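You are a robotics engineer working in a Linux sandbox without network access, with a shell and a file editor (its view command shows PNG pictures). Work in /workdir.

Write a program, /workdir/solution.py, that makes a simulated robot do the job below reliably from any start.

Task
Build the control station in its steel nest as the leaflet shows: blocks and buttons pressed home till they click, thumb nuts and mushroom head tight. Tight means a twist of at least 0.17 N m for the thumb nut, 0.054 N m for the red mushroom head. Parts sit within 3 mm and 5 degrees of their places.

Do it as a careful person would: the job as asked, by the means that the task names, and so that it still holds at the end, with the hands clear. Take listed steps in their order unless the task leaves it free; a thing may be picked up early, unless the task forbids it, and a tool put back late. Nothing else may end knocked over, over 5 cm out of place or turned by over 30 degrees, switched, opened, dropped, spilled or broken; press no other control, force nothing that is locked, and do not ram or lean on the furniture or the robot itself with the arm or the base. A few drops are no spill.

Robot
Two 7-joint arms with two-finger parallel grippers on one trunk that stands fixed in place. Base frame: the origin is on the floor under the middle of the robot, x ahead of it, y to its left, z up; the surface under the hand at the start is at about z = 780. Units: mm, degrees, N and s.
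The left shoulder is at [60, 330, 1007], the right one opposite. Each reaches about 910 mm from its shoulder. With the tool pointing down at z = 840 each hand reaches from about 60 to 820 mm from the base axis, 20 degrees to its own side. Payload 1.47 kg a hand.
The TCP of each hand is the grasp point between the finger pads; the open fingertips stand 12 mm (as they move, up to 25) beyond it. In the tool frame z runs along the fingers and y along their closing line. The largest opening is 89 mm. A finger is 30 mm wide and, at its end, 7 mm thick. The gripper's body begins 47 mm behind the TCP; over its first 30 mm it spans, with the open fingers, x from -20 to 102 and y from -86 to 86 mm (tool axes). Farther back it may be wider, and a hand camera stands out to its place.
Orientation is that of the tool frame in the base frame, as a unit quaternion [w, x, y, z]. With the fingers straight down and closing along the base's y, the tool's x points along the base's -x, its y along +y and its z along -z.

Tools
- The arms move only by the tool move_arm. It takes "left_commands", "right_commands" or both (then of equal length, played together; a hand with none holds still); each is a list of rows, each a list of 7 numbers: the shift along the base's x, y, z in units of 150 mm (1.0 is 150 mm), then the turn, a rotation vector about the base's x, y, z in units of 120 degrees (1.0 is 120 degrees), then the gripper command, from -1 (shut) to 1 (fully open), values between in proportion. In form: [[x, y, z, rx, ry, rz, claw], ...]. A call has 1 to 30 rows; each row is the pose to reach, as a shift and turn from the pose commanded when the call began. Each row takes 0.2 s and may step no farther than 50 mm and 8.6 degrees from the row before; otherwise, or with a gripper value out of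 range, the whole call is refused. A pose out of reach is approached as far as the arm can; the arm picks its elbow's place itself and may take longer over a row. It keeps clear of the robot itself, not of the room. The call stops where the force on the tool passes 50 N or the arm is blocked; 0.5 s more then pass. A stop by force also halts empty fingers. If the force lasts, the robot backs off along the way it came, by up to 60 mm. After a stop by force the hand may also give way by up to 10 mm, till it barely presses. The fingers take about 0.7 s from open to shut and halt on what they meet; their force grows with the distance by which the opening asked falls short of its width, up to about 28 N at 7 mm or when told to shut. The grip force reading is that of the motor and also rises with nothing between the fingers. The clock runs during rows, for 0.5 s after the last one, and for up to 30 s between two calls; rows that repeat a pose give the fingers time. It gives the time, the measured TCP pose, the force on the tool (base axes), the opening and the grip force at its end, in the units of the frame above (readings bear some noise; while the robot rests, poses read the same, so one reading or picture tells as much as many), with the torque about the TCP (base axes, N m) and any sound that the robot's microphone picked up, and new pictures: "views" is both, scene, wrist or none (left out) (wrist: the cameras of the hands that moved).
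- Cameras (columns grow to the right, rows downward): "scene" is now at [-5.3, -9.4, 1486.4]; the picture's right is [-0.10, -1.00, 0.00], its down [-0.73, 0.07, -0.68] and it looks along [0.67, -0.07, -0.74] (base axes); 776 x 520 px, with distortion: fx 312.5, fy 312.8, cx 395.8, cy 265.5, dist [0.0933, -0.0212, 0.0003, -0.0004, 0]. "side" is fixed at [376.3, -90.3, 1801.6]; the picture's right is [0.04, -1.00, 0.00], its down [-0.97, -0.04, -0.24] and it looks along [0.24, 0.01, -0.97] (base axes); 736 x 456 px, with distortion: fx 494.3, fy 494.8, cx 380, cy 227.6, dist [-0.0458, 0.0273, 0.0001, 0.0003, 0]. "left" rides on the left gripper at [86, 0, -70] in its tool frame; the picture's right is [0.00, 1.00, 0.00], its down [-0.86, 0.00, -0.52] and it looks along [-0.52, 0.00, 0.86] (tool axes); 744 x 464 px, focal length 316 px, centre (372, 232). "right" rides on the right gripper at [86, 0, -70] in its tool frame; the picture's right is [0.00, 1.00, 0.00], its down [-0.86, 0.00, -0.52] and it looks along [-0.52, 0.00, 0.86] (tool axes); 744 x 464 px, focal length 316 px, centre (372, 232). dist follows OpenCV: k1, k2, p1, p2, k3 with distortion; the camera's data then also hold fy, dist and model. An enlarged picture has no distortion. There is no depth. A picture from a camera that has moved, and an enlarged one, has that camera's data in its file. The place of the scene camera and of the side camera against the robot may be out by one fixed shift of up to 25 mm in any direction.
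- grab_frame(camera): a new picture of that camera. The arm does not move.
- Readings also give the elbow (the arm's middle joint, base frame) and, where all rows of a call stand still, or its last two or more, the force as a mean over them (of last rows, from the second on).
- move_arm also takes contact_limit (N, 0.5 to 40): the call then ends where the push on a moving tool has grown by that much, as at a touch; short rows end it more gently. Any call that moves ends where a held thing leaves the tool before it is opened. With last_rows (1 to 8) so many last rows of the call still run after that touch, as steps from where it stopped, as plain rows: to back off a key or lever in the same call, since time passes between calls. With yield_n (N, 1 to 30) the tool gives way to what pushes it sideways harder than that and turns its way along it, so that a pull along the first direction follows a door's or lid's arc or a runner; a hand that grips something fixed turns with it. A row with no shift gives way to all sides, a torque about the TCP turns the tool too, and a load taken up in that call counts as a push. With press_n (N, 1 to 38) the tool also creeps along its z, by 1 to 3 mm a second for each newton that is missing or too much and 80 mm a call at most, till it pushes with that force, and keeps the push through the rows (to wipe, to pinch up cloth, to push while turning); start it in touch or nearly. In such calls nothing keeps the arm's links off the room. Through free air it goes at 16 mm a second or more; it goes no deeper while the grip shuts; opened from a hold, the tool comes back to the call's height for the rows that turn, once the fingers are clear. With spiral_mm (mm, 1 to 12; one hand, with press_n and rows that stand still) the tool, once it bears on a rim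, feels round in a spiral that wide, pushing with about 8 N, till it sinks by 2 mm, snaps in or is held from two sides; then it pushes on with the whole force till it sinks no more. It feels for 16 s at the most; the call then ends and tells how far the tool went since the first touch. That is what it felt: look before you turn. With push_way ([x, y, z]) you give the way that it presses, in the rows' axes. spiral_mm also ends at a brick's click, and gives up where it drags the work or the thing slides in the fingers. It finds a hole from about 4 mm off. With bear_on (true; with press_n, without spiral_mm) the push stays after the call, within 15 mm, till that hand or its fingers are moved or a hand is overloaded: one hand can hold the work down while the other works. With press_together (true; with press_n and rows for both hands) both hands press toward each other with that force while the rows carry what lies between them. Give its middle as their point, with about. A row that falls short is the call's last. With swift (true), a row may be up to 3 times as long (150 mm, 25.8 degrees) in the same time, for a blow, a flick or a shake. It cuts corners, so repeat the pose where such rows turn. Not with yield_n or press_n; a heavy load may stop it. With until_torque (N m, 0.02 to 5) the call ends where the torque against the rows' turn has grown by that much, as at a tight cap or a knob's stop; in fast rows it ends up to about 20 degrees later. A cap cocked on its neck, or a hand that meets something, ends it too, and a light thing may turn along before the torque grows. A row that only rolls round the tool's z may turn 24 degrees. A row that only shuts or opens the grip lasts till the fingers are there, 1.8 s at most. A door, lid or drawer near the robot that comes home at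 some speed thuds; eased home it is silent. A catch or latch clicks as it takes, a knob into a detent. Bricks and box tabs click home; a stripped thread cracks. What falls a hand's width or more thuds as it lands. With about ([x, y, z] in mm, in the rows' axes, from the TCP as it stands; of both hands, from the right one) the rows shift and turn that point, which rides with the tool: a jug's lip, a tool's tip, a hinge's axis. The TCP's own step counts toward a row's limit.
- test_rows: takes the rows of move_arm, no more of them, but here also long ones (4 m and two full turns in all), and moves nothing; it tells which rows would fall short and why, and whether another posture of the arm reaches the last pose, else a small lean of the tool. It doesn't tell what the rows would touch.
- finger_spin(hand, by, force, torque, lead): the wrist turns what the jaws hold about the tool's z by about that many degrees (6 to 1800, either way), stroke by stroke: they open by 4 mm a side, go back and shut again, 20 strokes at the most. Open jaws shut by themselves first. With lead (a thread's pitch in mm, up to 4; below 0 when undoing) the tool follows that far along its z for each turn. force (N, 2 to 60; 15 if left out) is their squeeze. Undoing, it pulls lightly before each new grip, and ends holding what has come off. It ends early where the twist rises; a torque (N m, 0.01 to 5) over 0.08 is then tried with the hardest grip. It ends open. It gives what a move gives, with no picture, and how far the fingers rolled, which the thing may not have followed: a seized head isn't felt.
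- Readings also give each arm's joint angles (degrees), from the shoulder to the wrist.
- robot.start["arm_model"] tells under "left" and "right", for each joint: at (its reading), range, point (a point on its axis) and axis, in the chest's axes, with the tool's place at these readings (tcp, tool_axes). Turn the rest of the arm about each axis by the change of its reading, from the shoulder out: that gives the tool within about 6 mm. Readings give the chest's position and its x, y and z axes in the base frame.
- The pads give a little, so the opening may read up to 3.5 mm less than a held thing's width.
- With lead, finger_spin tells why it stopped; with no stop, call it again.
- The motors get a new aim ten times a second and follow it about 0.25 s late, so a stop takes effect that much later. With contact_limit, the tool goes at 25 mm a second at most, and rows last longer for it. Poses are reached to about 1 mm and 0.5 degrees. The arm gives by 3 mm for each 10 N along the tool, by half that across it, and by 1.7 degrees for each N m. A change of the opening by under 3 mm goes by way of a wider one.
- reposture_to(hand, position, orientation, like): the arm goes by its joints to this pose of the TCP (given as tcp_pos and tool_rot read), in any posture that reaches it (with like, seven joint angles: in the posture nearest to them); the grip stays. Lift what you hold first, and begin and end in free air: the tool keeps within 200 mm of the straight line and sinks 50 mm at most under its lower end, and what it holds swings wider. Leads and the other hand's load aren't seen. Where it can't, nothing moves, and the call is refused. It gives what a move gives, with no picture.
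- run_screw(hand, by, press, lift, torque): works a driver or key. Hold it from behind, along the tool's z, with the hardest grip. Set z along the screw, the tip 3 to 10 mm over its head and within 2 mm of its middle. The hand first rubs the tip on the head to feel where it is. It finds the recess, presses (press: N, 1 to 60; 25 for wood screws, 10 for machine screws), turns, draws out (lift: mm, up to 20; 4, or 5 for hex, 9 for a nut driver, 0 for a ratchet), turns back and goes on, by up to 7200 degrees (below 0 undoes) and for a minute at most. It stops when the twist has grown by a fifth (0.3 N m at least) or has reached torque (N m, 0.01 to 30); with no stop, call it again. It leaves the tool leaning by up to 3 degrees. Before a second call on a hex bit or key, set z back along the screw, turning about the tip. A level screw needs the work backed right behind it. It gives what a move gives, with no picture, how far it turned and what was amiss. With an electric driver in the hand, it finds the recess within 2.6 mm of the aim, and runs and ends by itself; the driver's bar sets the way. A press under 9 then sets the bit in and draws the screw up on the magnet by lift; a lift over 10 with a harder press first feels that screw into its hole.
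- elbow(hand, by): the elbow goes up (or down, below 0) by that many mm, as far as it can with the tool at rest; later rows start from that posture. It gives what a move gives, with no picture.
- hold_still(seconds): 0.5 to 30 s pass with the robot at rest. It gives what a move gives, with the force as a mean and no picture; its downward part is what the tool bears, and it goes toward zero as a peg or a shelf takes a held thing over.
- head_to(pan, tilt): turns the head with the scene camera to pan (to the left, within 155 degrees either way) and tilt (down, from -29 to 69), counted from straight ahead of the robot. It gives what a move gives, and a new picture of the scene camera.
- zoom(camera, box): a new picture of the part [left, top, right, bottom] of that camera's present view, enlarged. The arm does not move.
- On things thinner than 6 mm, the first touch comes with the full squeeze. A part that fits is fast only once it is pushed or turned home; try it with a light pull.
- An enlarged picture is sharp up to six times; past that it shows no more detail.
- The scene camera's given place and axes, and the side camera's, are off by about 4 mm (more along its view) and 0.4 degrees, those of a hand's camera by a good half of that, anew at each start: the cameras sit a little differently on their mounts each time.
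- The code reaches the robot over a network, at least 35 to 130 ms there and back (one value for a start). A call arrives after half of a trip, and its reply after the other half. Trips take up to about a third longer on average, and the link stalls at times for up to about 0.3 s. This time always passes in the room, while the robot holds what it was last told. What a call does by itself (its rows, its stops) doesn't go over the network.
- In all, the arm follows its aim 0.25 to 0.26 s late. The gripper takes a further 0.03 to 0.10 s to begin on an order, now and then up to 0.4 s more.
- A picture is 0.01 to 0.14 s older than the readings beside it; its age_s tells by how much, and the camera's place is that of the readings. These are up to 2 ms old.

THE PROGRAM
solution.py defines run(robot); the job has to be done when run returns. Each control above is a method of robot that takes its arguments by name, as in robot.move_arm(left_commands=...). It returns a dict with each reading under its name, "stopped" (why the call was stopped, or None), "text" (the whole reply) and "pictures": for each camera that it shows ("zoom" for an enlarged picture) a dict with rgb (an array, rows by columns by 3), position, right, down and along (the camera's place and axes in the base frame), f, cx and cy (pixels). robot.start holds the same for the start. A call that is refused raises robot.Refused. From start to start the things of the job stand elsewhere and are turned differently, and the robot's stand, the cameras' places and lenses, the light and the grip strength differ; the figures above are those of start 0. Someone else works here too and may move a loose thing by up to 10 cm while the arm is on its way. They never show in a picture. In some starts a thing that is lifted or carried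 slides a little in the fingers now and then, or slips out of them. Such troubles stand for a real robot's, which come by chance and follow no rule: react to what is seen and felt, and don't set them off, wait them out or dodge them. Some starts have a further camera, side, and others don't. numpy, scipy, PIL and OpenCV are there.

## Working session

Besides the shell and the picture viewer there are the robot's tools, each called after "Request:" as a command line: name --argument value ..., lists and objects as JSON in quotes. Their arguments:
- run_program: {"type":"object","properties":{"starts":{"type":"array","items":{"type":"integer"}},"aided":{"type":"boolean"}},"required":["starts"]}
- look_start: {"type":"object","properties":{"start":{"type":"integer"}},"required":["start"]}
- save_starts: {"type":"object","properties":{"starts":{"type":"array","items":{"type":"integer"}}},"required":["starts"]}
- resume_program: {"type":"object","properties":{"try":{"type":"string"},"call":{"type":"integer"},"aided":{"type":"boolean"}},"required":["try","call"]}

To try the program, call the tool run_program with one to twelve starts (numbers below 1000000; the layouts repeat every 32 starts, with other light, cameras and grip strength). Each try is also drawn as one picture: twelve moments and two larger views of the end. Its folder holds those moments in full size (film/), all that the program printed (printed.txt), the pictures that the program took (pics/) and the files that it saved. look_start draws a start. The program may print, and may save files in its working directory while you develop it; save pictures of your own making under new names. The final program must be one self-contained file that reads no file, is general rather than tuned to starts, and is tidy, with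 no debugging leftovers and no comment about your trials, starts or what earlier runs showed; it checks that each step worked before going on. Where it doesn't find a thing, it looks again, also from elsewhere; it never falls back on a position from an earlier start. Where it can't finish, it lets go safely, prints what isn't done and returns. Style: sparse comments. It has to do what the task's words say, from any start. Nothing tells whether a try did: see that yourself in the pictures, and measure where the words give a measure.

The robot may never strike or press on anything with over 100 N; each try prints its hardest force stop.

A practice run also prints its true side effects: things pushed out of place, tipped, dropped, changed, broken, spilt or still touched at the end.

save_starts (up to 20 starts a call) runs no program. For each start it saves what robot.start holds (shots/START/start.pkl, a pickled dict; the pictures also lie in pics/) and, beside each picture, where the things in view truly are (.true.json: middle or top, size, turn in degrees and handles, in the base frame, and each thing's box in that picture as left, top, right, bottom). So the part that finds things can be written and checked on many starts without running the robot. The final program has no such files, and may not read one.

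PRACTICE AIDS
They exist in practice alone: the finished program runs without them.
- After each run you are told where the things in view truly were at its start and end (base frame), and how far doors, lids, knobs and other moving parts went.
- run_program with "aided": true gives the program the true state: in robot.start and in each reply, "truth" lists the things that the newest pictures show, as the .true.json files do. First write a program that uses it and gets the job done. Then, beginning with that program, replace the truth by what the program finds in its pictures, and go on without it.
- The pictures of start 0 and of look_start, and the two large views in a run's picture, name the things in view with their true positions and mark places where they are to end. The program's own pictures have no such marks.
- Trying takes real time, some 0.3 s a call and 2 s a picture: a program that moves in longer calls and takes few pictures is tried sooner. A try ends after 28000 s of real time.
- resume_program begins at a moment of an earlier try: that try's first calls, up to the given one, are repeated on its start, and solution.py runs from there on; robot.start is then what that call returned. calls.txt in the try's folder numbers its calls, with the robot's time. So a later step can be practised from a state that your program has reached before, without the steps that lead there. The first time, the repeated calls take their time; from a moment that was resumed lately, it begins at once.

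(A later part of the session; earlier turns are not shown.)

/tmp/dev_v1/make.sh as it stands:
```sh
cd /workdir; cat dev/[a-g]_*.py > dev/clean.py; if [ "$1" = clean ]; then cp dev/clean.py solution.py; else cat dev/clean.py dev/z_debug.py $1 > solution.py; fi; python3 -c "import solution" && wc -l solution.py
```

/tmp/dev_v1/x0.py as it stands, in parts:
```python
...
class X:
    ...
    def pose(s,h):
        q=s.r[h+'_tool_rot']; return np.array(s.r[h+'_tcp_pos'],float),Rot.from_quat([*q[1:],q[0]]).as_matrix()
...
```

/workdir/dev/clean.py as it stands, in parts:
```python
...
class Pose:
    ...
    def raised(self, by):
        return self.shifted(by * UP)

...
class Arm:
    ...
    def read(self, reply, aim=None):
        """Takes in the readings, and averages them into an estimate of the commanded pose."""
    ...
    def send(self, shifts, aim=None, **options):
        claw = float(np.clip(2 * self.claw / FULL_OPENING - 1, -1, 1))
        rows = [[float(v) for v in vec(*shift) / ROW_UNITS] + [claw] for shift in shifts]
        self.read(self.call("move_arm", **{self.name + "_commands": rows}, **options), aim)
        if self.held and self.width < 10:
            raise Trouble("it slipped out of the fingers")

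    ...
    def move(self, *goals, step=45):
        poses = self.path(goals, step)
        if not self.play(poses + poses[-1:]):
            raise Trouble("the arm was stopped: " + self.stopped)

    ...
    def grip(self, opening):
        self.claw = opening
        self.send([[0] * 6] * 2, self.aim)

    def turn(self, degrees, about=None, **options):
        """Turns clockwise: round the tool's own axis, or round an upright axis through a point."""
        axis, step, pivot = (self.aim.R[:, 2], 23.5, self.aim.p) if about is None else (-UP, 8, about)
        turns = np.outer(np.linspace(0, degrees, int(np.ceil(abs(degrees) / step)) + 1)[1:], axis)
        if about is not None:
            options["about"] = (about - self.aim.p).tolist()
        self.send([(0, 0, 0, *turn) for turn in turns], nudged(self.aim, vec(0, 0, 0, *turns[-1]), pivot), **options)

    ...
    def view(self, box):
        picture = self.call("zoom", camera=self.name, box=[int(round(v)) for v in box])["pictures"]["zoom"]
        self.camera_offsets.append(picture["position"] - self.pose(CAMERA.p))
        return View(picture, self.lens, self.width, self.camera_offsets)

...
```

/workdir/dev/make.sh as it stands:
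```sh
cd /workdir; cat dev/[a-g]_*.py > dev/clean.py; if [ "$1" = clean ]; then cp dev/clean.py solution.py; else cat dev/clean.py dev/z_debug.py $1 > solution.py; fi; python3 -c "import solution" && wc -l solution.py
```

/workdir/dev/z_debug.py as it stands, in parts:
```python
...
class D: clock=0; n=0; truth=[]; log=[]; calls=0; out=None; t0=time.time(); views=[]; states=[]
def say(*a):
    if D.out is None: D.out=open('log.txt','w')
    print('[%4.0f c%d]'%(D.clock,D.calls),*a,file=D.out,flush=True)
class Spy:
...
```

View /tmp/m.png

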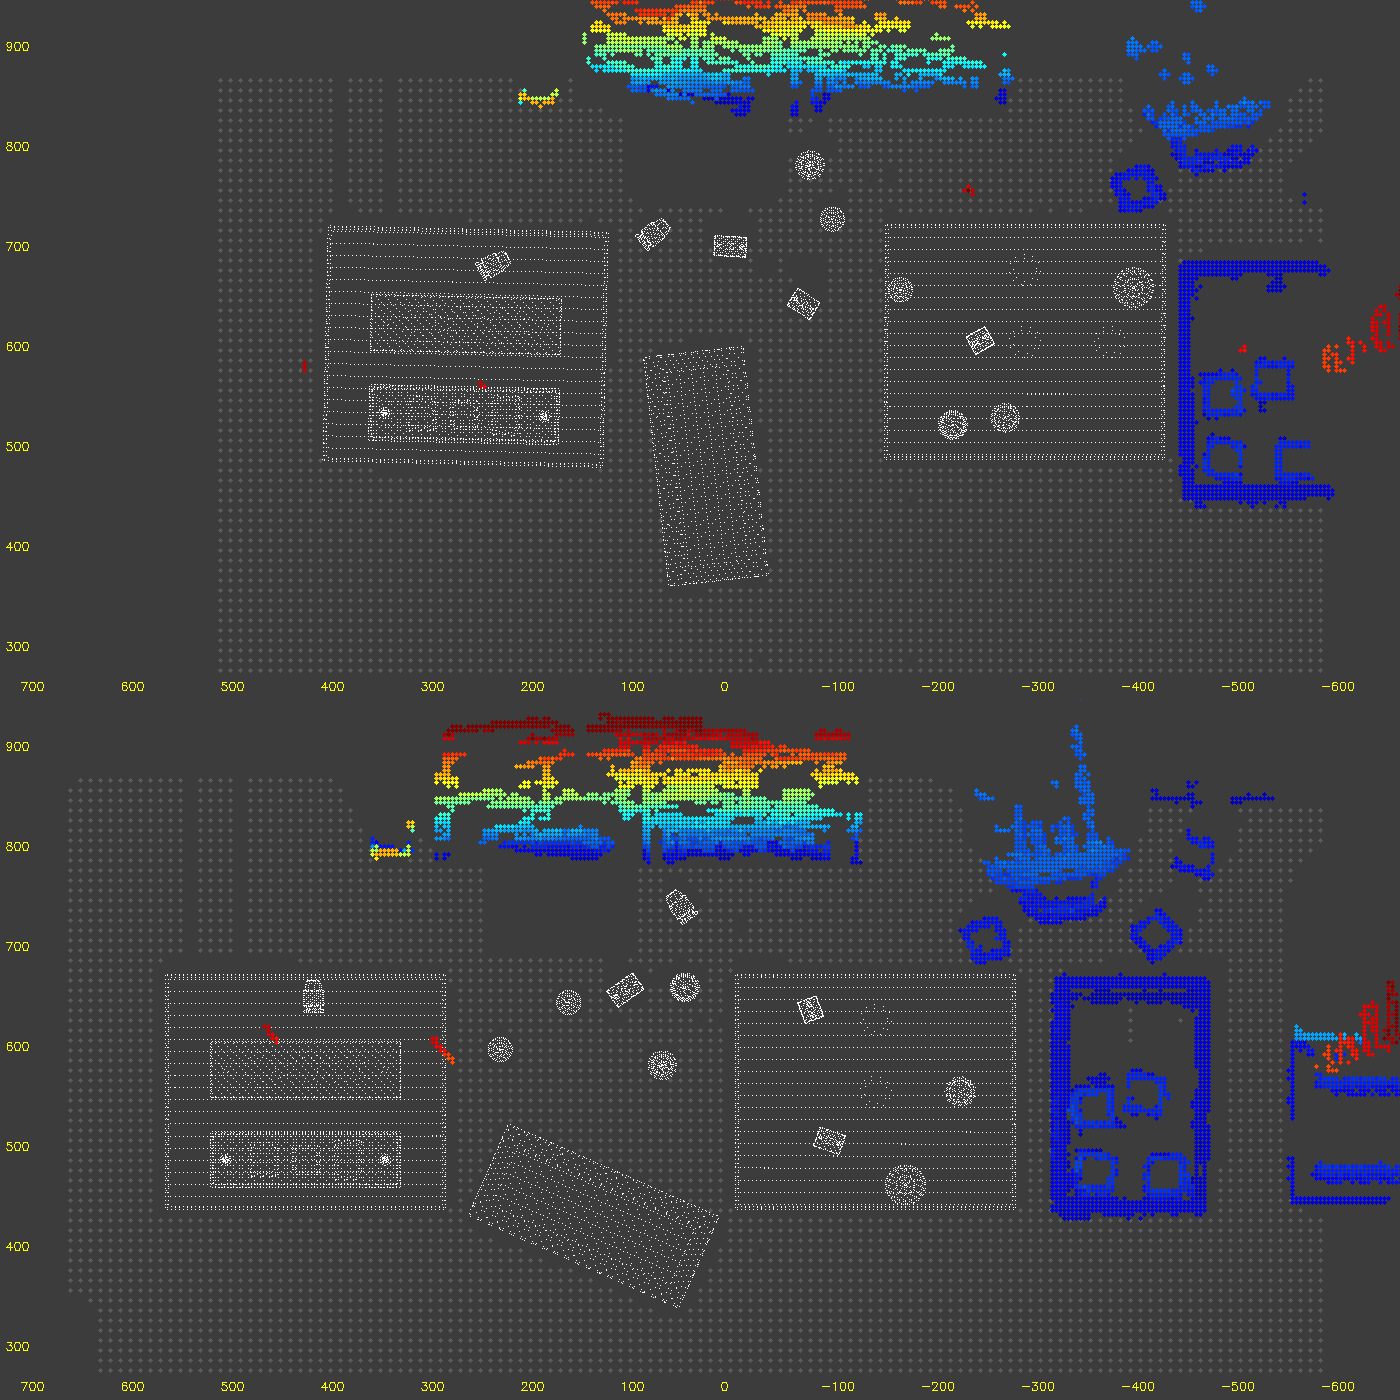

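```bash
cd /workdir; for s in 0 3 4; do echo == $s; awk '/PLAN mushroom/{f=1} f' runs/014_start$s/log.txt | grep -v "went\|MOVE OFF\|moved" | head -60 | cut -c1-190; done
```

```text
== 0
[ 909 c487] PLAN mushroom head [ 731. -358.  783.] direct right cost 2.1 w 40 op 52 [0. 0. 7.] lean 12 real 1861
[ 914 c489]   confirm #110 mushroom head sc 0.93 [ 730.7 -357.9  783.3] err xy [-0.3  0.1] foot -0.7 yaw 0.0 tilt 0.0/0
[ 917 c491]   settle 2 [ 0.7 -0.  -0.1] [-0.1  0.2 -0.1]
[ 919 c492]   feel False [ 0.  -0.1  0.7] F [-0.3  0.2  0.6]
[ 920 c494]   load #111 mushroom head sc 0.84 [ 730.5 -358.   783.5] err xy [-0.4  0. ] foot -0.5 yaw 0.0 tilt 0.0/0
[ 922 c495]   feel False [-0.4 -0.1  0.9] F [ 0.7 -0.2 -0.7]
[ 927 c497]   load #112 mushroom head sc 0.83 [670.3 -26.1 900.9] err xy [-0.7 -0.1] foot -0.1 yaw 0.0 tilt 0.0/0
[ 927 c497]   base #112 stop actuator sc 0.92 [689.8 -63.  831.4] err xy [-0.2 -0. ] foot -0.6 yaw 0.0 tilt 0.1/0
[ 930 c500]   load #113 mushroom head sc 0.83 [689.7 -63.1 874.5] err xy [-0.3 -0.1] foot -0.5 yaw 0.0 tilt 0.0/0
[ 930 c500]   base #113 stop actuator sc 0.91 [689.9 -62.9 831.4] err xy [-0.1  0.1] foot -0.6 yaw 0.0 tilt 0.1/0
[ 931 c501]   settle 1 [ 0.  -0.  -0.2] [0. 0. 0.]
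[ 933 c502]   press 3 [-0.  -0.  12.8] -> [-0.1  0.1  7.7] F [-0.9 -2.   4.5] w 39.9
[ 934 c503]   slide 3 [-0.1  0.1  7.7] -> [-0.1  0.2  7.7] F [-1.7 -0.3  2.6] w 39.9
[ 936 c504]   slide 3 [-0.1  0.2  7.7] -> [-0.3  0.1  7.7] F [ 1.2 -0.3  1. ] w 39.9
[ 937 c505]   slide 3 [-0.3  0.1  7.7] -> [-0.2  0.2  7.6] F [ 0.4 -0.3  3.2] w 39.9
[ 938 c506]   slide 3 [-0.2  0.2  7.6] -> [-0.2  0.2  7.6] F [ 0.4 -0.7  1.9] w 39.9
[ 939 c507]   slide 3 [-0.2  0.2  7.6] -> [-0.2  0.2  7.6] F [-0.7  0.5  3.4] w 39.9
[ 940 c508]   slide 3 [-0.2  0.2  7.6] -> [-0.2  0.2  7.6] F [ 0.9 -0.7  2.6] w 39.9
[ 942 c509]   slide 3 [-0.2  0.2  7.6] -> [-0.1  0.2  7.6] F [-0.3 -1.4  3.3] w 39.9
[ 943 c510]   slide 3 [-0.1  0.2  7.6] -> [-0.1  0.2  7.6] F [ 0.9 -0.4  2.7] w 39.9
[ 944 c511]   slide 3 [-0.1  0.2  7.6] -> [-0.1  0.3  7.6] F [-0.3 -0.6  2.7] w 39.9
[ 945 c512]   slide 3 [-0.1  0.3  7.6] -> [-0.1  0.2  7.6] F [0.7 1.3 2.1] w 39.9
[ 946 c513]   slide 3 [-0.1  0.2  7.6] -> [-0.2  0.1  7.6] F [0.6 1.8 3. ] w 39.9
[ 947 c514]   slide 3 [-0.2  0.1  7.6] -> [-0.2 -0.   7.6] F [1.  0.4 3.1] w 39.9
[ 949 c515]   slide 3 [-0.2 -0.   7.6] -> [-0.2 -0.   7.6] F [0.9 0.6 3.5] w 39.9
[ 950 c516]   slide 3 [-0.2 -0.   7.6] -> [-0.2 -0.   7.6] F [0.5 0.7 2.3] w 39.9
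[ 951 c517]   slide 3 [-0.2 -0.   7.6] -> [-0.2 -0.1  7.6] F [-0.2  0.7  2.6] w 39.9
[ 952 c518]   slide 3 [-0.2 -0.1  7.6] -> [-0.2 -0.1  7.6] F [0.1 0.2 2.8] w 39.9
[ 954 c519]   slide 3 [-0.2 -0.1  7.6] -> [-0.2 -0.1  7.6] F [0.1 1.3 3.3] w 39.9
[ 955 c520]   slide 3 [-0.2 -0.1  7.6] -> [-0.2 -0.1  7.6] F [-0.4 -0.7  2.8] w 39.9
[ 956 c521]   slide 3 [-0.2 -0.1  7.6] -> [-0.1 -0.1  7.6] F [-0.5 -1.5  2.5] w 39.9
[ 957 c522]   slide 3 [-0.1 -0.1  7.6] -> [-0.1 -0.   7.6] F [0.  0.2 3.1] w 39.9
[ 958 c523]   slide 3 [-0.1 -0.   7.6] -> [-0.1 -0.   7.6] F [-0.1  0.3  2.4] w 39.9
[ 960 c524]   slide 3 [-0.1 -0.   7.6] -> [-0.1 -0.   7.6] F [-0.3 -0.1  3.8] w 39.9
[ 961 c525]   slide 3 [-0.1 -0.   7.6] -> [-0.1 -0.   7.6] F [-0.6  0.2  2.2] w 39.9
[ 962 c526]   slide 3 [-0.1 -0.   7.6] -> [-0.1 -0.   7.6] F [-0.5 -1.   3. ] w 39.9
[ 963 c527]    > move_arm ['heard: pop']
[ 963 c528]   load #114 mushroom head sc 0.82 [689.8 -62.7 876.3] err xy [-0.2  0.3] foot -0.8 yaw 0.0 tilt 0.0/0
[ 963 c528]   base #114 stop actuator sc 0.89 [689.9 -62.9 831.4] err xy [-0.1  0.1] foot -9.6 yaw 0.0 tilt 0.1/0
[ 966 c531]   load #115 mushroom head sc 0.82 [689.2 -63.  873.8] err xy [-0.8 -0. ] foot -0.3 yaw 0.0 tilt 0.0/0
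[ 966 c531]   base #115 stop actuator sc 0.87 [689.9 -62.9 831.4] err xy [-0.1  0.1] foot -7.6 yaw 0.0 tilt 0.1/0
[ 970 c534]   settle 3 [-0.3 -0.  -0.6] [ 0.2 -0.2  0.1]
[ 972 c535]   press 3 [-0.2  0.1 12.4] -> [0.1 0.2 8.6] F [-0.8 -0.9  2.3] w 39.9
[ 973 c536]   slide 3 [0.1 0.2 8.6] -> [1.  0.3 8.5] F [-1.9 -0.8  2.9] w 39.9
[ 974 c537]   slide 3 [1.  0.3 8.5] -> [0.6 0.3 8.6] F [0.  0.2 2.7] w 39.9
[ 975 c538]   slide 3 [0.6 0.3 8.6] -> [-0.6  0.4  8.5] F [1.3 0.3 2.6] w 39.9
[ 976 c539]   slide 3 [-0.6  0.4  8.5] -> [-0.5 -0.   8.4] F [-0.5  0.2  2.3] w 39.9
[ 978 c540]   slide 3 [-0.5 -0.   8.4] -> [-0.6 -0.1  8.7] F [-0.2  0.3  2.9] w 39.9
[ 979 c541]   slide 3 [-0.6 -0.1  8.7] -> [0.5 0.5 8.6] F [-0.3 -0.3  2.9] w 39.9
[ 980 c542]   slide 3 [0.5 0.5 8.6] -> [0.5 0.9 8.6] F [-0.8 -1.2  3.1] w 39.9
[ 981 c543]   slide 3 [0.5 0.9 8.6] -> [-0.6  0.9  8.6] F [ 0.8 -0.2  2.8] w 39.9
[ 982 c544]   slide 3 [-0.6  0.9  8.6] -> [-2.5  0.   8.2] F [1.9 0.  2.1] w 39.9
[ 984 c545]   slide 3 [-2.5  0.   8.2] -> [-2.3 -0.1  8.1] F [ 0.3 -0.6  2.4] w 39.9
[ 985 c546]   slide 3 [-2.3 -0.1  8.1] -> [-2.3 -0.1  8.1] F [ 0.1 -0.6  2.5] w 39.9
[ 986 c547]   slide 3 [-2.3 -0.1  8.1] -> [-2.4 -0.1  8.1] F [ 0.8 -0.2  3.5] w 39.9
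[ 987 c548]   slide 3 [-2.4 -0.1  8.1] -> [-2.4 -0.4  8.2] F [ 1.2 -0.7  2.5] w 39.9
[ 988 c549]   slide 3 [-2.4 -0.4  8.2] -> [-2.5 -0.4  8.2] F [ 1.1 -0.3  2.1] w 39.9
[ 990 c550]   slide 3 [-2.5 -0.4  8.2] -> [-1.9 -0.3  8.6] F [ 0.7 -0.4  1.7] w 39.9
[ 991 c551]   slide 3 [-1.9 -0.3  8.6] -> [-1.4  0.4  8.3] F [-0.5 -0.9  3.3] w 39.9
[ 992 c552]   slide 3 [-1.4  0.4  8.3] -> [-1.4  0.5  8.6] F [-0.4 -2.   1.2] w 39.9
== 3
[1232 c755] PLAN mushroom head [ 494. -169.  784.] direct left cost 0.0 w 40 op 52 [0. 0. 7.] lean 0 real 2665
[1242 c758]   confirm #146 mushroom head sc 0.88 [ 493.7 -168.1  783.6] err xy [-0.3 -0.1] foot -0.4 yaw 0.0 tilt 0.0/0
[1243 c759]   settle 1 [-0.1  0.4  0.2] [-0.3 -0.  -0. ]
[1246 c760]   feel False [ 0.1 -0.4  0. ] F [-0.3  0.1  0.9]
[1248 c762]   load #147 mushroom head sc 0.73 [ 493.3 -167.8  783.7] err xy [-0.7  0.2] foot -0.4 yaw 0.0 tilt 0.0/1
[1250 c763]   feel False [-0.4 -0.6  0.3] F [-0.6  0.3 -0.7]
[1252 c765]   load #148 mushroom head sc 0.79 [586.7 132.  901.7] err xy [-0.3 -0. ] foot -0.4 yaw 0.0 tilt 0.0/1
[1252 c765]   base #148 stop actuator sc 0.95 [573.2  92.3 831.7] err xy [ 0.2 -0.7] foot -0.3 yaw 0.0 tilt 0.1/0
[1255 c768]   load #149 mushroom head sc 0.78 [572.5  91.9 874.5] err xy [-0.5 -0. ] foot -0.5 yaw 0.0 tilt 0.0/1
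[1255 c768]   base #149 stop actuator sc 0.91 [573.1  92.3 831.7] err xy [ 0.1 -0.7] foot -0.3 yaw 0.0 tilt 0.1/0
[1258 c771]   settle 3 [-0.4 -0.2 -0.1] [-0.   0.2  0. ]
[1260 c772]    > move_arm ['heard: pop']
[1260 c772]   press 3 [-0.5 -0.2 12.9] -> [ 0.  -0.4  7.4] F [-0.5  0.9  2.9] w 39.5
[1261 c773]   slide 3 [ 0.  -0.4  7.4] -> [0.1 0.1 7.4] F [ 0.7 -1.1  2. ] w 39.5
[1262 c774]   slide 3 [0.1 0.1 7.4] -> [0.  0.  7.5] F [ 0.  -0.3  3.2] w 39.5
[1263 c775]   slide 3 [0.  0.  7.5] -> [0.1 0.1 7.5] F [-0.7 -0.2  3.2] w 39.5
[1264 c776]   slide 3 [0.1 0.1 7.5] -> [0.1 0.1 7.4] F [-0.7 -1.4  2.3] w 39.5
[1266 c777]   slide 3 [0.1 0.1 7.4] -> [0.1 0.2 7.4] F [-0.4  0.   2.9] w 39.5
[1267 c778]   slide 3 [0.1 0.2 7.4] -> [0.1 0.2 7.4] F [-0.1 -0.2  2.4] w 39.5
[1268 c779]   slide 3 [0.1 0.2 7.4] -> [0.1 0.2 7.4] F [-0.2 -1.2  2.7] w 39.5
[1269 c780]   slide 3 [0.1 0.2 7.4] -> [0.1 0.2 7.4] F [0.3 0.  1.8] w 39.5
[1270 c781]   slide 3 [0.1 0.2 7.4] -> [0.1 0.3 7.4] F [0.1 0.1 1.8] w 39.5
[1272 c782]   slide 3 [0.1 0.3 7.4] -> [0.1 0.3 7.4] F [-1.1 -0.1  2.2] w 39.5
[1273 c783]   slide 3 [0.1 0.3 7.4] -> [-0.1  0.3  7.4] F [1.  0.3 3.1] w 39.5
[1274 c784]   slide 3 [-0.1  0.3  7.4] -> [-0.2  0.2  7.4] F [0.2 0.3 1.9] w 39.5
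[1275 c785]   slide 3 [-0.2  0.2  7.4] -> [-0.2  0.1  7.4] F [-0.2  0.6  2.2] w 39.5
[1276 c786]   slide 3 [-0.2  0.1  7.4] -> [-0.2  0.1  7.4] F [0.2 0.  2.3] w 39.5
[1278 c787]   slide 3 [-0.2  0.1  7.4] -> [-0.3  0.1  7.4] F [-0.1  0.6  1.7] w 39.5
[1279 c788]   slide 3 [-0.3  0.1  7.4] -> [-0.3  0.   7.4] F [-0.2  0.7  2.3] w 39.5
[1280 c789]   slide 3 [-0.3  0.   7.4] -> [-0.2  0.   7.4] F [-1.5  0.1  2.6] w 39.5
[1281 c790]   slide 3 [-0.2  0.   7.4] -> [-0.3  0.2  7.4] F [-1.2 -1.2  2.6] w 39.5
[1282 c791]   slide 3 [-0.3  0.2  7.4] -> [-0.2  0.2  7.4] F [ 0.1 -0.2  3.6] w 39.5
[1284 c792]   slide 3 [-0.2  0.2  7.4] -> [-0.2  0.2  7.4] F [-1.2 -0.1  3.2] w 39.5
[1285 c793]   slide 3 [-0.2  0.2  7.4] -> [-0.3  0.1  7.4] F [0.6 0.2 3.3] w 39.5
[1286 c794]   slide 3 [-0.3  0.1  7.4] -> [-0.3  0.1  7.4] F [0.9 0.3 2.4] w 39.5
[1287 c795]   slide 3 [-0.3  0.1  7.4] -> [-0.4  0.   7.4] F [-0.1  0.4  1.9] w 39.5
[1288 c796]   slide 3 [-0.4  0.   7.4] -> [-0.4  0.   7.4] F [0.  0.8 1.9] w 39.5
[1289 c798]   load #150 mushroom head sc 0.76 [572.2  91.4 876.2] err xy [-0.8  0.4] foot 0.1 yaw 0.0 tilt 0.0/1
[1289 c798]   base #150 stop actuator sc 0.86 [573.1  92.3 831.7] err xy [1.1 1.3] foot -8.3 yaw 0.0 tilt 0.1/1
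[1292 c801]   load #151 mushroom head sc 0.77 [572.8  92.6 873.8] err xy [-1.1 -0.4] foot -0.2 yaw 0.0 tilt 0.0/1
[1292 c801]   base #151 stop actuator sc 0.82 [573.1  92.3 831.7] err xy [0.1 0.3] foot -7.3 yaw 0.0 tilt 0.1/1
[1293 c802]   settle 1 [ 0.   0.3 -0.1] [0.  0.3 0.1]
[1295 c803]   press 3 [-0.1  0.3 12.9] -> [-0.1 -0.1  8.6] F [-0.9 -0.3  3.3] w 39.5
[1296 c804]   slide 3 [-0.1 -0.1  8.6] -> [0.6 0.1 8.6] F [-0.8  0.1  2.1] w 39.5
[1298 c805]   slide 3 [0.6 0.1 8.6] -> [0.5 0.4 8.5] F [-0.2 -0.3  3.8] w 39.5
[1299 c806]   slide 3 [0.5 0.4 8.5] -> [-0.4  0.6  8.4] F [ 0.  -1.6  2.5] w 39.5
[1300 c807]   slide 3 [-0.4  0.6  8.4] -> [-0.5  0.6  8.4] F [ 0.4 -0.8  3. ] w 39.5
[1301 c808]   slide 3 [-0.5  0.6  8.4] -> [-0.6  0.6  8.4] F [ 0.7 -0.7  2.3] w 39.5
[1302 c809]   slide 3 [-0.6  0.6  8.4] -> [-0.6  0.6  8.4] F [ 0.5 -0.7  2.1] w 39.5
[1304 c810]   slide 3 [-0.6  0.6  8.4] -> [-0.6  0.6  8.4] F [ 0.4 -0.2  2.8] w 39.5
[1305 c811]   slide 3 [-0.6  0.6  8.4] -> [-0.6  0.6  8.4] F [ 0.8 -0.9  2.3] w 39.5
[1306 c812]   slide 3 [-0.6  0.6  8.4] -> [-0.4  0.4  8.4] F [-0.2 -0.5  2.8] w 39.5
[1307 c813]   slide 3 [-0.4  0.4  8.4] -> [-0.3  0.5  8.4] F [-0.4 -0.5  2.5] w 39.5
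[1308 c814]   slide 3 [-0.3  0.5  8.4] -> [-0.3  0.5  8.4] F [-0.7  0.2  1.5] w 39.5
[1310 c815]   slide 3 [-0.3  0.5  8.4] -> [-0.3  0.5  8.4] F [-0.6  0.6  3. ] w 39.5
[1311 c816]   slide 3 [-0.3  0.5  8.4] -> [-0.3  0.5  8.4] F [ 0.1 -1.1  2.4] w 39.5
[1312 c817]   slide 3 [-0.3  0.5  8.4] -> [-0.3  0.5  8.4] F [-0.3 -0.5  2.7] w 39.5
[1313 c818]   slide 3 [-0.3  0.5  8.4] -> [-0.3  0.5  8.4] F [0.  0.4 2.9] w 39.5
[1314 c819]   slide 3 [-0.3  0.5  8.4] -> [-0.3  0.5  8.4] F [-0.2 -0.6  2.7] w 39.5
[1315 c820]   slide 3 [-0.3  0.5  8.4] -> [-0.3  0.5  8.4] F [ 0.4 -0.1  2. ] w 39.5
== 4
[ 730 c433] PLAN mushroom head [ 605. -200.  784.] direct right cost 0.0 w 40 op 52 [0. 0. 7.] lean 0 real 1495
[ 733 c435]   confirm #101 mushroom head sc 0.91 [ 604.8 -200.   783.8] err xy [-0.2  0. ] foot -0.2 yaw 0.0 tilt 0.0/0
[ 734 c436]   settle 1 [ 0.1 -0.   0.7] [ 0.2 -0.1  0.1]
[ 737 c437]   feel False [ 0.1 -0.2  0.2] F [ 0.3  0.1 -0.3]
[ 738 c439]   load #102 mushroom head sc 0.73 [ 604.5 -200.1  783.9] err xy [-0.5 -0. ] foot -0.2 yaw 0.0 tilt 0.0/1
[ 740 c440]   feel False [-0.6  0.5 -0.6] F [ 0.4  0.4 -0.3]
[ 742 c442]   load #103 mushroom head sc 0.76 [475.1 -47.3 901.2] err xy [-0.8 -0.3] foot 0.2 yaw 0.0 tilt 0.0/1
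[ 742 c442]   base #103 stop actuator sc 0.94 [449.5 -14.  831.6] err xy [-0.5 -0.1] foot -0.4 yaw 0.0 tilt 0.1/0
[ 745 c445]   load #104 mushroom head sc 0.74 [449.5 -15.4 874.4] err xy [-0.5 -0.4] foot 0.4 yaw 0.0 tilt 0.0/1
[ 745 c445]   base #104 stop actuator sc 0.90 [449.6 -14.1 831.6] err xy [-0.4 -0.1] foot -0.4 yaw 0.0 tilt 0.1/0
[ 746 c446]   settle 1 [-0.   0.3 -0.2] [ 0.1 -0.   0.2]
[ 748 c447]    > move_arm ['heard: pop']
[ 748 c447]   press 3 [ 0.   0.3 12.8] -> [ 0.4 -0.2  7.5] F [-0.4  0.2  3.4] w 39.7
[ 749 c448]   slide 3 [ 0.4 -0.2  7.5] -> [ 0.5 -0.1  7.5] F [ 0.1 -0.4  3.4] w 39.7
[ 750 c449]   slide 3 [ 0.5 -0.1  7.5] -> [0.1 0.  7.5] F [ 0.8 -0.8  2. ] w 39.7
[ 751 c450]   slide 3 [0.1 0.  7.5] -> [-0.1 -0.2  7.6] F [-0.6  0.2  4.3] w 39.7
[ 753 c451]   slide 3 [-0.1 -0.2  7.6] -> [-0.1 -0.1  7.6] F [0.  0.1 3.5] w 39.7
[ 754 c452]   slide 3 [-0.1 -0.1  7.6] -> [-0.1 -0.1  7.6] F [0.4 0.1 3.2] w 39.7
[ 755 c453]   slide 3 [-0.1 -0.1  7.6] -> [-0.1 -0.1  7.6] F [0.3 0.7 4.3] w 39.7
[ 756 c454]   slide 3 [-0.1 -0.1  7.6] -> [-0.2 -0.1  7.6] F [0.  0.9 3.5] w 39.7
[ 757 c455]   slide 3 [-0.2 -0.1  7.6] -> [-0.2 -0.1  7.6] F [-0.8  0.1  3.3] w 39.7
[ 758 c456]   slide 3 [-0.2 -0.1  7.6] -> [-0.2 -0.1  7.6] F [0.3 0.  2.8] w 39.7
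[ 760 c457]   slide 3 [-0.2 -0.1  7.6] -> [-0.3 -0.1  7.6] F [0.3 1.  1.5] w 39.7
[ 761 c458]   slide 3 [-0.3 -0.1  7.6] -> [-0.1  0.   7.6] F [-1.6 -0.2  5. ] w 39.7
[ 762 c459]   slide 3 [-0.1  0.   7.6] -> [-0.1  0.1  7.6] F [-0.1 -0.3  2.8] w 39.7
[ 763 c460]   slide 3 [-0.1  0.1  7.6] -> [-0.1  0.1  7.6] F [-0.2  0.3  3. ] w 39.7
[ 764 c461]   slide 3 [-0.1  0.1  7.6] -> [0.  0.2 7.6] F [-0.4 -0.8  4. ] w 39.7
[ 765 c462]   slide 3 [0.  0.2 7.6] -> [0.1 0.3 7.6] F [ 0.3 -0.2  2.8] w 39.7
[ 766 c463]   slide 3 [0.1 0.3 7.6] -> [0.1 0.3 7.6] F [-0.2 -0.5  2.1] w 39.7
[ 768 c464]   slide 3 [0.1 0.3 7.6] -> [0.1 0.3 7.6] F [0.9 0.  2.4] w 39.7
[ 769 c465]   slide 3 [0.1 0.3 7.6] -> [0.2 0.3 7.5] F [-0.3  1.   3.6] w 39.7
[ 770 c466]   slide 3 [0.2 0.3 7.5] -> [ 0.1 -0.1  7.6] F [-0.7  0.7  2.6] w 39.7
[ 771 c467]   slide 3 [ 0.1 -0.1  7.6] -> [ 0.2 -0.2  7.6] F [0.1 0.2 3.1] w 39.7
[ 772 c468]   slide 3 [ 0.2 -0.2  7.6] -> [ 0.2 -0.2  7.6] F [-0.3  0.   3.3] w 39.7
[ 773 c469]   slide 3 [ 0.2 -0.2  7.6] -> [ 0.2 -0.2  7.6] F [-1.2  0.   3. ] w 39.7
[ 774 c470]   slide 3 [ 0.2 -0.2  7.6] -> [-0.2 -0.4  7.6] F [1.1 0.5 3.4] w 39.7
[ 776 c471]   slide 3 [-0.2 -0.4  7.6] -> [-0.1 -0.3  7.5] F [ 0.4 -0.6  4.2] w 39.7
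[ 776 c473]   load #105 mushroom head sc 0.73 [449.2 -14.  876.7] err xy [-0.8 -0.1] foot -0.4 yaw 0.0 tilt 0.0/0
[ 776 c473]   base #105 stop actuator sc 0.86 [449.6 -14.1 831.6] err xy [-0.4 -0.2] foot -9.4 yaw 0.0 tilt 0.1/0
[ 779 c476]   load #106 mushroom head sc 0.73 [448.6 -14.4 874.4] err xy [-0.4 -0.4] foot -0.6 yaw 0.0 tilt 0.0/0
[ 779 c476]   base #106 stop actuator sc 0.82 [449.6 -14.1 831.6] err xy [ 0.6 -0.2] foot -7.4 yaw 0.0 tilt 0.1/0
[ 783 c479]   settle 3 [-0.6  0.1  0.3] [ 0.  -0.1  0.2]
[ 784 c480]   press 3 [-0.6  0.1 13.3] -> [-0.2  0.3  8.4] F [-0.5 -0.7  2.3] w 39.7
[ 786 c481]   slide 3 [-0.2  0.3  8.4] -> [-0.1  0.4  8.7] F [-0.5 -1.5  2.9] w 39.7
[ 787 c482]   slide 3 [-0.1  0.4  8.7] -> [-0.1  0.4  8.7] F [-1.7 -1.7  3.7] w 39.7
[ 788 c483]   slide 3 [-0.1  0.4  8.7] -> [-0.4  0.2  8.7] F [ 0.3 -0.4  2.8] w 39.7
[ 789 c484]   slide 3 [-0.4  0.2  8.7] -> [-0.7 -0.2  8.7] F [0.1 0.6 3.5] w 39.7
[ 790 c485]   slide 3 [-0.7 -0.2  8.7] -> [ 0.3 -0.5  9. ] F [-1.2  0.1  2.8] w 39.7
[ 791 c486]   slide 3 [ 0.3 -0.5  9. ] -> [1.  0.4 8.5] F [-2.  -0.8  1.7] w 39.7
[ 793 c487]   slide 3 [1.  0.4 8.5] -> [1.1 0.4 8.5] F [-1.9 -0.4  2.2] w 39.7
[ 794 c488]   slide 3 [1.1 0.4 8.5] -> [1.2 0.4 8.5] F [-1.7  0.6  2.1] w 39.7
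[ 795 c489]   slide 3 [1.2 0.4 8.5] -> [1.1 0.6 8.4] F [-0.5 -0.6  1.7] w 39.7
[ 796 c490]   slide 3 [1.1 0.6 8.4] -> [1.2 0.6 8.5] F [-0.3 -0.3  2.8] w 39.7
[ 797 c491]   slide 3 [1.2 0.6 8.5] -> [1.2 0.6 8.5] F [-1.3  0.1  2.7] w 39.7
[ 798 c492]   slide 3 [1.2 0.6 8.5] -> [0.7 0.6 8.5] F [-0.1 -0.5  2.1] w 39.7
[ 800 c493]   slide 3 [0.7 0.6 8.5] -> [0.6 0.7 8.5] F [ 0.2 -0.1  2.6] w 39.7
[ 801 c494]   slide 3 [0.6 0.7 8.5] -> [0.3 0.7 8.7] F [-0.7 -0.1  2. ] w 39.7
[ 802 c495]   slide 3 [0.3 0.7 8.7] -> [0.2 1.1 8.6] F [ 0.5 -2.3  3.3] w 39.7
[ 803 c496]   slide 3 [0.2 1.1 8.6] -> [-0.6  1.9  8.6] F [ 0.3 -1.9  2.7] w 39.7
[ 804 c497]   slide 3 [-0.6  1.9  8.6] -> [-2.2  1.   8.8] F [ 3.2 -1.   1.2] w 39.7
```

```bash
cd /workdir; sed -n 440,449p runs/014_start4/calls.txt | cut -c1-250; grep -n "pop\|snap\|thud\|crack" runs/014_start*/log.txt | cut -c1-100; python3 dev/show.py 014_start4 104 105 014_start0 113 114 -r
```

```text
440 740.2 s move_arm
441 742.3 s move_arm
442 742.4 s zoom
443 743.6 s move_arm
444 744.8 s move_arm
445 744.8 s zoom
446 746.2 s move_arm
447 748.0 s move_arm
448 749.1 s move_arm
449 750.3 s move_arm
runs/014_start0/log.txt:103:[ 227 c132]    > move_arm ['heard: snap']
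runs/014_start0/log.txt:123:[ 257 c150]    > move_arm ['heard: snap']
runs/014_start0/log.txt:143:[ 285 c170]    > move_arm ['heard: snap']
runs/014_start0/log.txt:349:[ 781 c433]    > move_arm ['heard: snap']
runs/014_start0/log.txt:380:[ 868 c464]    > move_arm ['heard: snap']
runs/014_start0/log.txt:400:[ 906 c484]    > move_arm ['heard: snap']
runs/014_start0/log.txt:444:[ 963 c527]    > move_arm ['heard: pop']
runs/014_start1/log.txt:102:[ 234 c130]    > move_arm ['heard: snap']
runs/014_start1/log.txt:122:[ 261 c148]    > move_arm ['heard: snap']
runs/014_start1/log.txt:143:[ 289 c167]    > move_arm ['heard: snap']
runs/014_start11/log.txt:120:[ 220 c130]    > move_arm ['heard: snap']
runs/014_start11/log.txt:144:[ 252 c151]    > move_arm ['heard: snap']
runs/014_start11/log.txt:168:[ 287 c174]    > move_arm ['heard: snap']
runs/014_start14/log.txt:105:[ 212 c126]    > move_arm ['heard: snap']
runs/014_start14/log.txt:127:[ 237 c144]    > move_arm ['heard: snap']
runs/014_start14/log.txt:148:[ 264 c163]    > move_arm ['heard: snap']
runs/014_start3/log.txt:112:[ 235 c139]    > move_arm ['heard: snap']
runs/014_start3/log.txt:133:[ 266 c158]    > move_arm ['heard: snap']
runs/014_start3/log.txt:153:[ 291 c176]    > move_arm ['heard: snap']
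runs/014_start3/log.txt:482:[1173 c716]    > move_arm ['heard: snap']
runs/014_start3/log.txt:502:[1205 c734]    > move_arm ['heard: snap']
runs/014_start3/log.txt:522:[1229 c752]    > move_arm ['heard: snap']
runs/014_start3/log.txt:542:[1260 c772]    > move_arm ['heard: pop']
runs/014_start4/log.txt:103:[ 222 c131]    > move_arm ['heard: snap']
runs/014_start4/log.txt:123:[ 247 c149]    > move_arm ['heard: snap']
runs/014_start4/log.txt:143:[ 274 c168]    > move_arm ['heard: snap']
runs/014_start4/log.txt:317:[ 660 c394]    > move_arm ['heard: snap']
runs/014_start4/log.txt:337:[ 700 c412]    > move_arm ['heard: snap']
runs/014_start4/log.txt:357:[ 727 c430]    > move_arm ['heard: snap']
runs/014_start4/log.txt:376:[ 748 c447]    > move_arm ['heard: pop']
```

View /tmp/m.png

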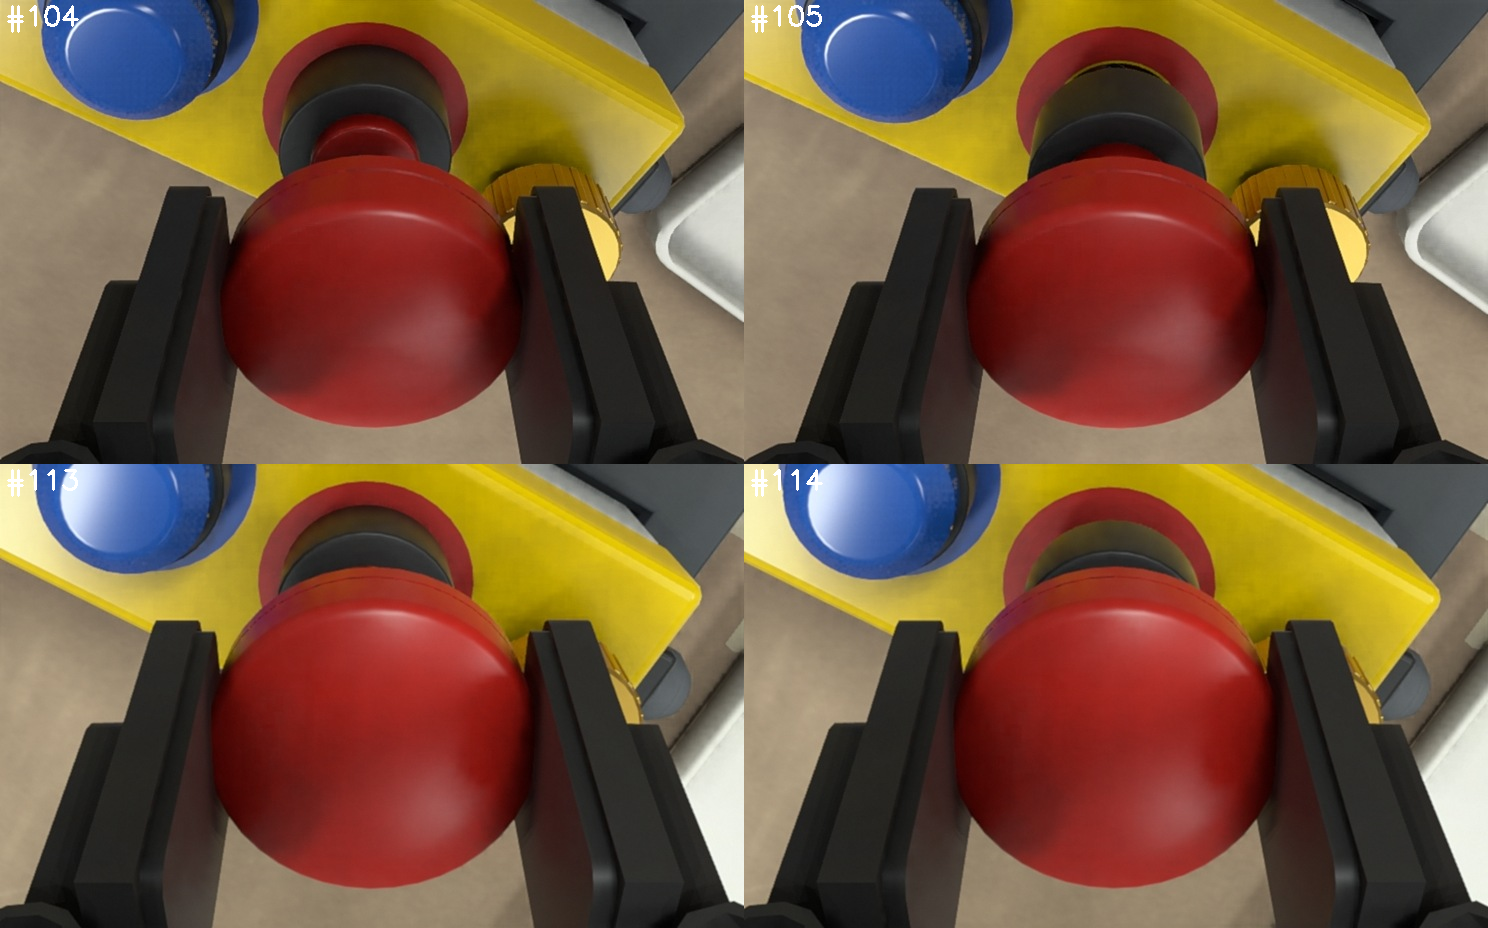

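```bash
cd /workdir; cat > dev/x1.py <<'EOF'

def tr(arm):
    arm.view([0,0,744,464])
    for t in D.truth:
        if t['name'] in ('red mushroom head','stop actuator','station cover'): say('      T',t['name'],np.round(t['centre'],2),t['foot_top_z'],'yaw',t['yaw'],'tilt',t.get('tilt'))
def run(robot):
  try:
    r=Spy(robot); arm=Arm(r,'right'); arm.claw=0
    tr(arm); p0=arm.pose
    say('start',p0.p)
    for k in range(16):
        arm.send([[0,0,-0.5,0,0,0]]*3)
        say('down',(arm.pose.p-p0.p),'F',arm.force,'T',arm.torque)
        if arm.force[2]>3: break
    tr(arm)
    arm.grip(52); tr(arm)
    j=arm.twist; say('twist',j)
    arm.turn(-(150-j) if j<140 else -1); say('twist',arm.twist)
    base=arm.pose
    for k in range(16):
        arm.grip(0); j=arm.twist
        for i in range(5):
            arm.turn(45,until_torque=0.15)
            say('   turn',round(j-arm.twist),arm.pose.p-base.p,'F',arm.force,'T',arm.torque,arm.stopped[:40])
            if arm.stopped: break
        st=arm.stopped
        arm.grip(52); tr(arm)
        arm.turn(-(j-arm.twist))
        if st: break
        arm.move(base.raised(-0.7*(k+1)))
  except Exception: say(traceback.format_exc())
  print(open('log.txt').read()[-9000:])
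EOF
sh dev/make.sh dev/x1.py
```

```text
1907 solution.py
```

Request:
resume_program --try "014_start4" --call 446 --aided true

```text
start 4: the program ran to its end; ended at 936 s after 181 calls; force stops 0; side effects: none; picture: runs/015_start4/film.png
truly, at the start (base frame, mm): steel nest middle [443.0, 27.0, 789.0], turned -81.0 degrees; station box middle [489.0, 307.0, 817.0], turned -88.0 degrees; cable gland middle [643.0, 439.0, 794.0], turned -1.0 degrees; cable gland middle [543.0, 14.0, 790.0], turned -156.0 degrees; station cover middle [579.0, 311.0, 795.0], turned -88.0 degrees; green contact block middle [735.0, -170.0, 797.0], turned -146.0 degrees; blue lamp block middle [642.0, -332.0, 801.0], turned -44.0 degrees; red contact block middle [729.0, -75.0, 797.0], turned -179.0 degrees; thumb nut middle [665.0, -61.0, 788.0], turned 12.0 degrees; thumb nut middle [658.0, -3.0, 788.0], turned -58.0 degrees; green run button middle [661.0, -196.0, 797.0], turned -144.0 degrees; blue pilot lens middle [716.0, -10.0, 795.0], turned -101.0 degrees; stop actuator middle [540.0, -178.0, 803.0], turned -94.0 degrees; red mushroom head middle [605.0, -200.0, 795.0], turned 99.0 degrees; button tray middle [558.0, -255.0, 787.0], turned -90.0 degrees; orange wooden block middle [474.0, -482.0, 802.0], turned -13.0 degrees
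truly, at the end (base frame, mm): steel nest middle [443.0, 27.0, 789.0], turned -81.0 degrees; station box middle [443.0, 27.0, 823.0], turned -81.0 degrees; cable gland middle [427.0, 130.0, 810.0], turned 99.0 degrees; cable gland middle [459.0, -76.0, 810.0], turned -81.0 degrees; station cover middle [582.0, 311.0, 795.0], turned -87.0 degrees; green contact block middle [436.0, 68.0, 812.0], turned -81.0 degrees; blue lamp block middle [443.0, 27.0, 812.0], turned -81.0 degrees; red contact block middle [449.0, -15.0, 812.0], turned 99.0 degrees; thumb nut middle [431.0, 106.0, 853.0], turned 87.0 degrees; thumb nut middle [658.0, -3.0, 788.0], turned -58.0 degrees; green run button middle [550.0, 89.0, 794.0], turned -78.0 degrees; blue pilot lens middle [718.0, -7.0, 795.0], turned -111.0 degrees; stop actuator middle [618.0, -55.0, 796.0], turned -141.0 degrees; red mushroom head middle [592.0, -47.0, 800.0], turned -99.0 degrees; button tray middle [556.0, -253.0, 787.0], turned -90.0 degrees; target sheet middle [774.0, 65.0, 780.0]
145]    turn 129 [ 0.   0.1 -8.5] F [ 0.2 -0.4  0. ] T [0.04 0.02 0.01] 
[ 896 c146]    turn 172 [ 0.  -0.7 -8.9] F [0.2 0.8 0. ] T [ 0.05  0.02 -0.01] 
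[ 896 c147]    turn 216 [ 0.   0.3 -8.2] F [ 0.3 -0.1 -0.1] T [ 0.   -0.03 -0.04] 
[ 898 c149]       T station cover [582. 311. 795.] [784.0, 806.0] yaw -87.0 tilt 0
[ 898 c149]       T stop actuator [618. -55. 796.] [776.0, 815.0] yaw -141.0 tilt 82
[ 898 c149]       T red mushroom head [592. -47. 800.] [770.0, 829.0] yaw -99.0 tilt 82
[ 904 c153]    turn 43 [ 0.   0.1 -8.8] F [ 0.  -0.2  0.2] T [ 0.02 -0.01 -0.02] 
[ 905 c154]    turn 86 [ 0.2 -0.5 -9.6] F [ 0.  -0.3 -0.4] T [ 0.01  0.01 -0.02] 
[ 906 c155]    turn 129 [ 0.3  0.2 -9.4] F [ 0.5  0.7 -1.1] T [ 0.   -0.02  0.  ] 
[ 907 c156]    turn 173 [ 0.1 -0.1 -9.3] F [-0.4 -0.5 -0.7] T [0.01 0.03 0.  ] 
[ 908 c157]    turn 216 [ 0.2 -0.2 -9. ] F [ 0.9  0.2 -0.7] T [-0.01  0.02  0.  ] 
[ 909 c159]       T station cover [582. 311. 795.] [784.0, 806.0] yaw -87.0 tilt 0
[ 909 c159]       T stop actuator [618. -55. 796.] [776.0, 815.0] yaw -141.0 tilt 82
[ 909 c159]       T red mushroom head [592. -47. 800.] [770.0, 829.0] yaw -99.0 tilt 82
[ 915 c163]    turn 42 [-0.7  0.3 -9.6] F [ 0.4 -0.5  0.3] T [-0.02 -0.02 -0.03] 
[ 916 c164]    turn 85 [-0.1 -0.5 -9.8] F [ 0.6 -0.2  1. ] T [0.01 0.04 0.02] 
[ 917 c165]    turn 129 [-0.1 -0.2 -9.4] F [ 0.1  0.  -0.3] T [ 0.01 -0.01  0.01] 
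[ 918 c166]    turn 172 [  0.3  -0.2 -10.2] F [-0.8 -0.1  0.6] T [-0.02  0.01  0.05] 
[ 919 c167]    turn 216 [ 0.7 -0.4 -9.4] F [-0.7 -1.  -0.5] T [-0.01 -0.02  0.02] 
[ 921 c169]       T station cover [582. 311. 795.] [784.0, 806.0] yaw -87.0 tilt 0
[ 921 c169]       T stop actuator [618. -55. 796.] [776.0, 815.0] yaw -141.0 tilt 82
[ 921 c169]       T red mushroom head [592. -47. 800.] [770.0, 829.0] yaw -99.0 tilt 82
[ 927 c173]    turn 42 [  0.    0.2 -10.7] F [-1.  -0.5  0.1] T [0.02 0.03 0.  ] 
[ 928 c174]    turn 85 [  0.4  -0.2 -11. ] F [-0.3 -0.2  0.1] T [0.   0.02 0.  ] 
[ 929 c175]    turn 129 [ -0.1  -0.1 -11.2] F [ 0.3  0.2 -1. ] T [0.   0.03 0.02] 
[ 930 c176]    turn 172 [  0.1   0.6 -10.6] F [0.4 0.2 0.8] T [-0.01  0.01  0.02] 
[ 931 c177]    turn 216 [  0.7   0.  -11.1] F [ 0.1 -0.4  0.4] T [ 0.    0.01 -0.01] 
[ 932 c179]       T station cover [582. 311. 795.] [784.0, 806.0] yaw -87.0 tilt 0
[ 932 c179]       T stop actuator [618. -55. 796.] [776.0, 815.0] yaw -141.0 tilt 82
[ 932 c179]       T red mushroom head [592. -47. 800.] [770.0, 829.0] yaw -99.0 tilt 82
```

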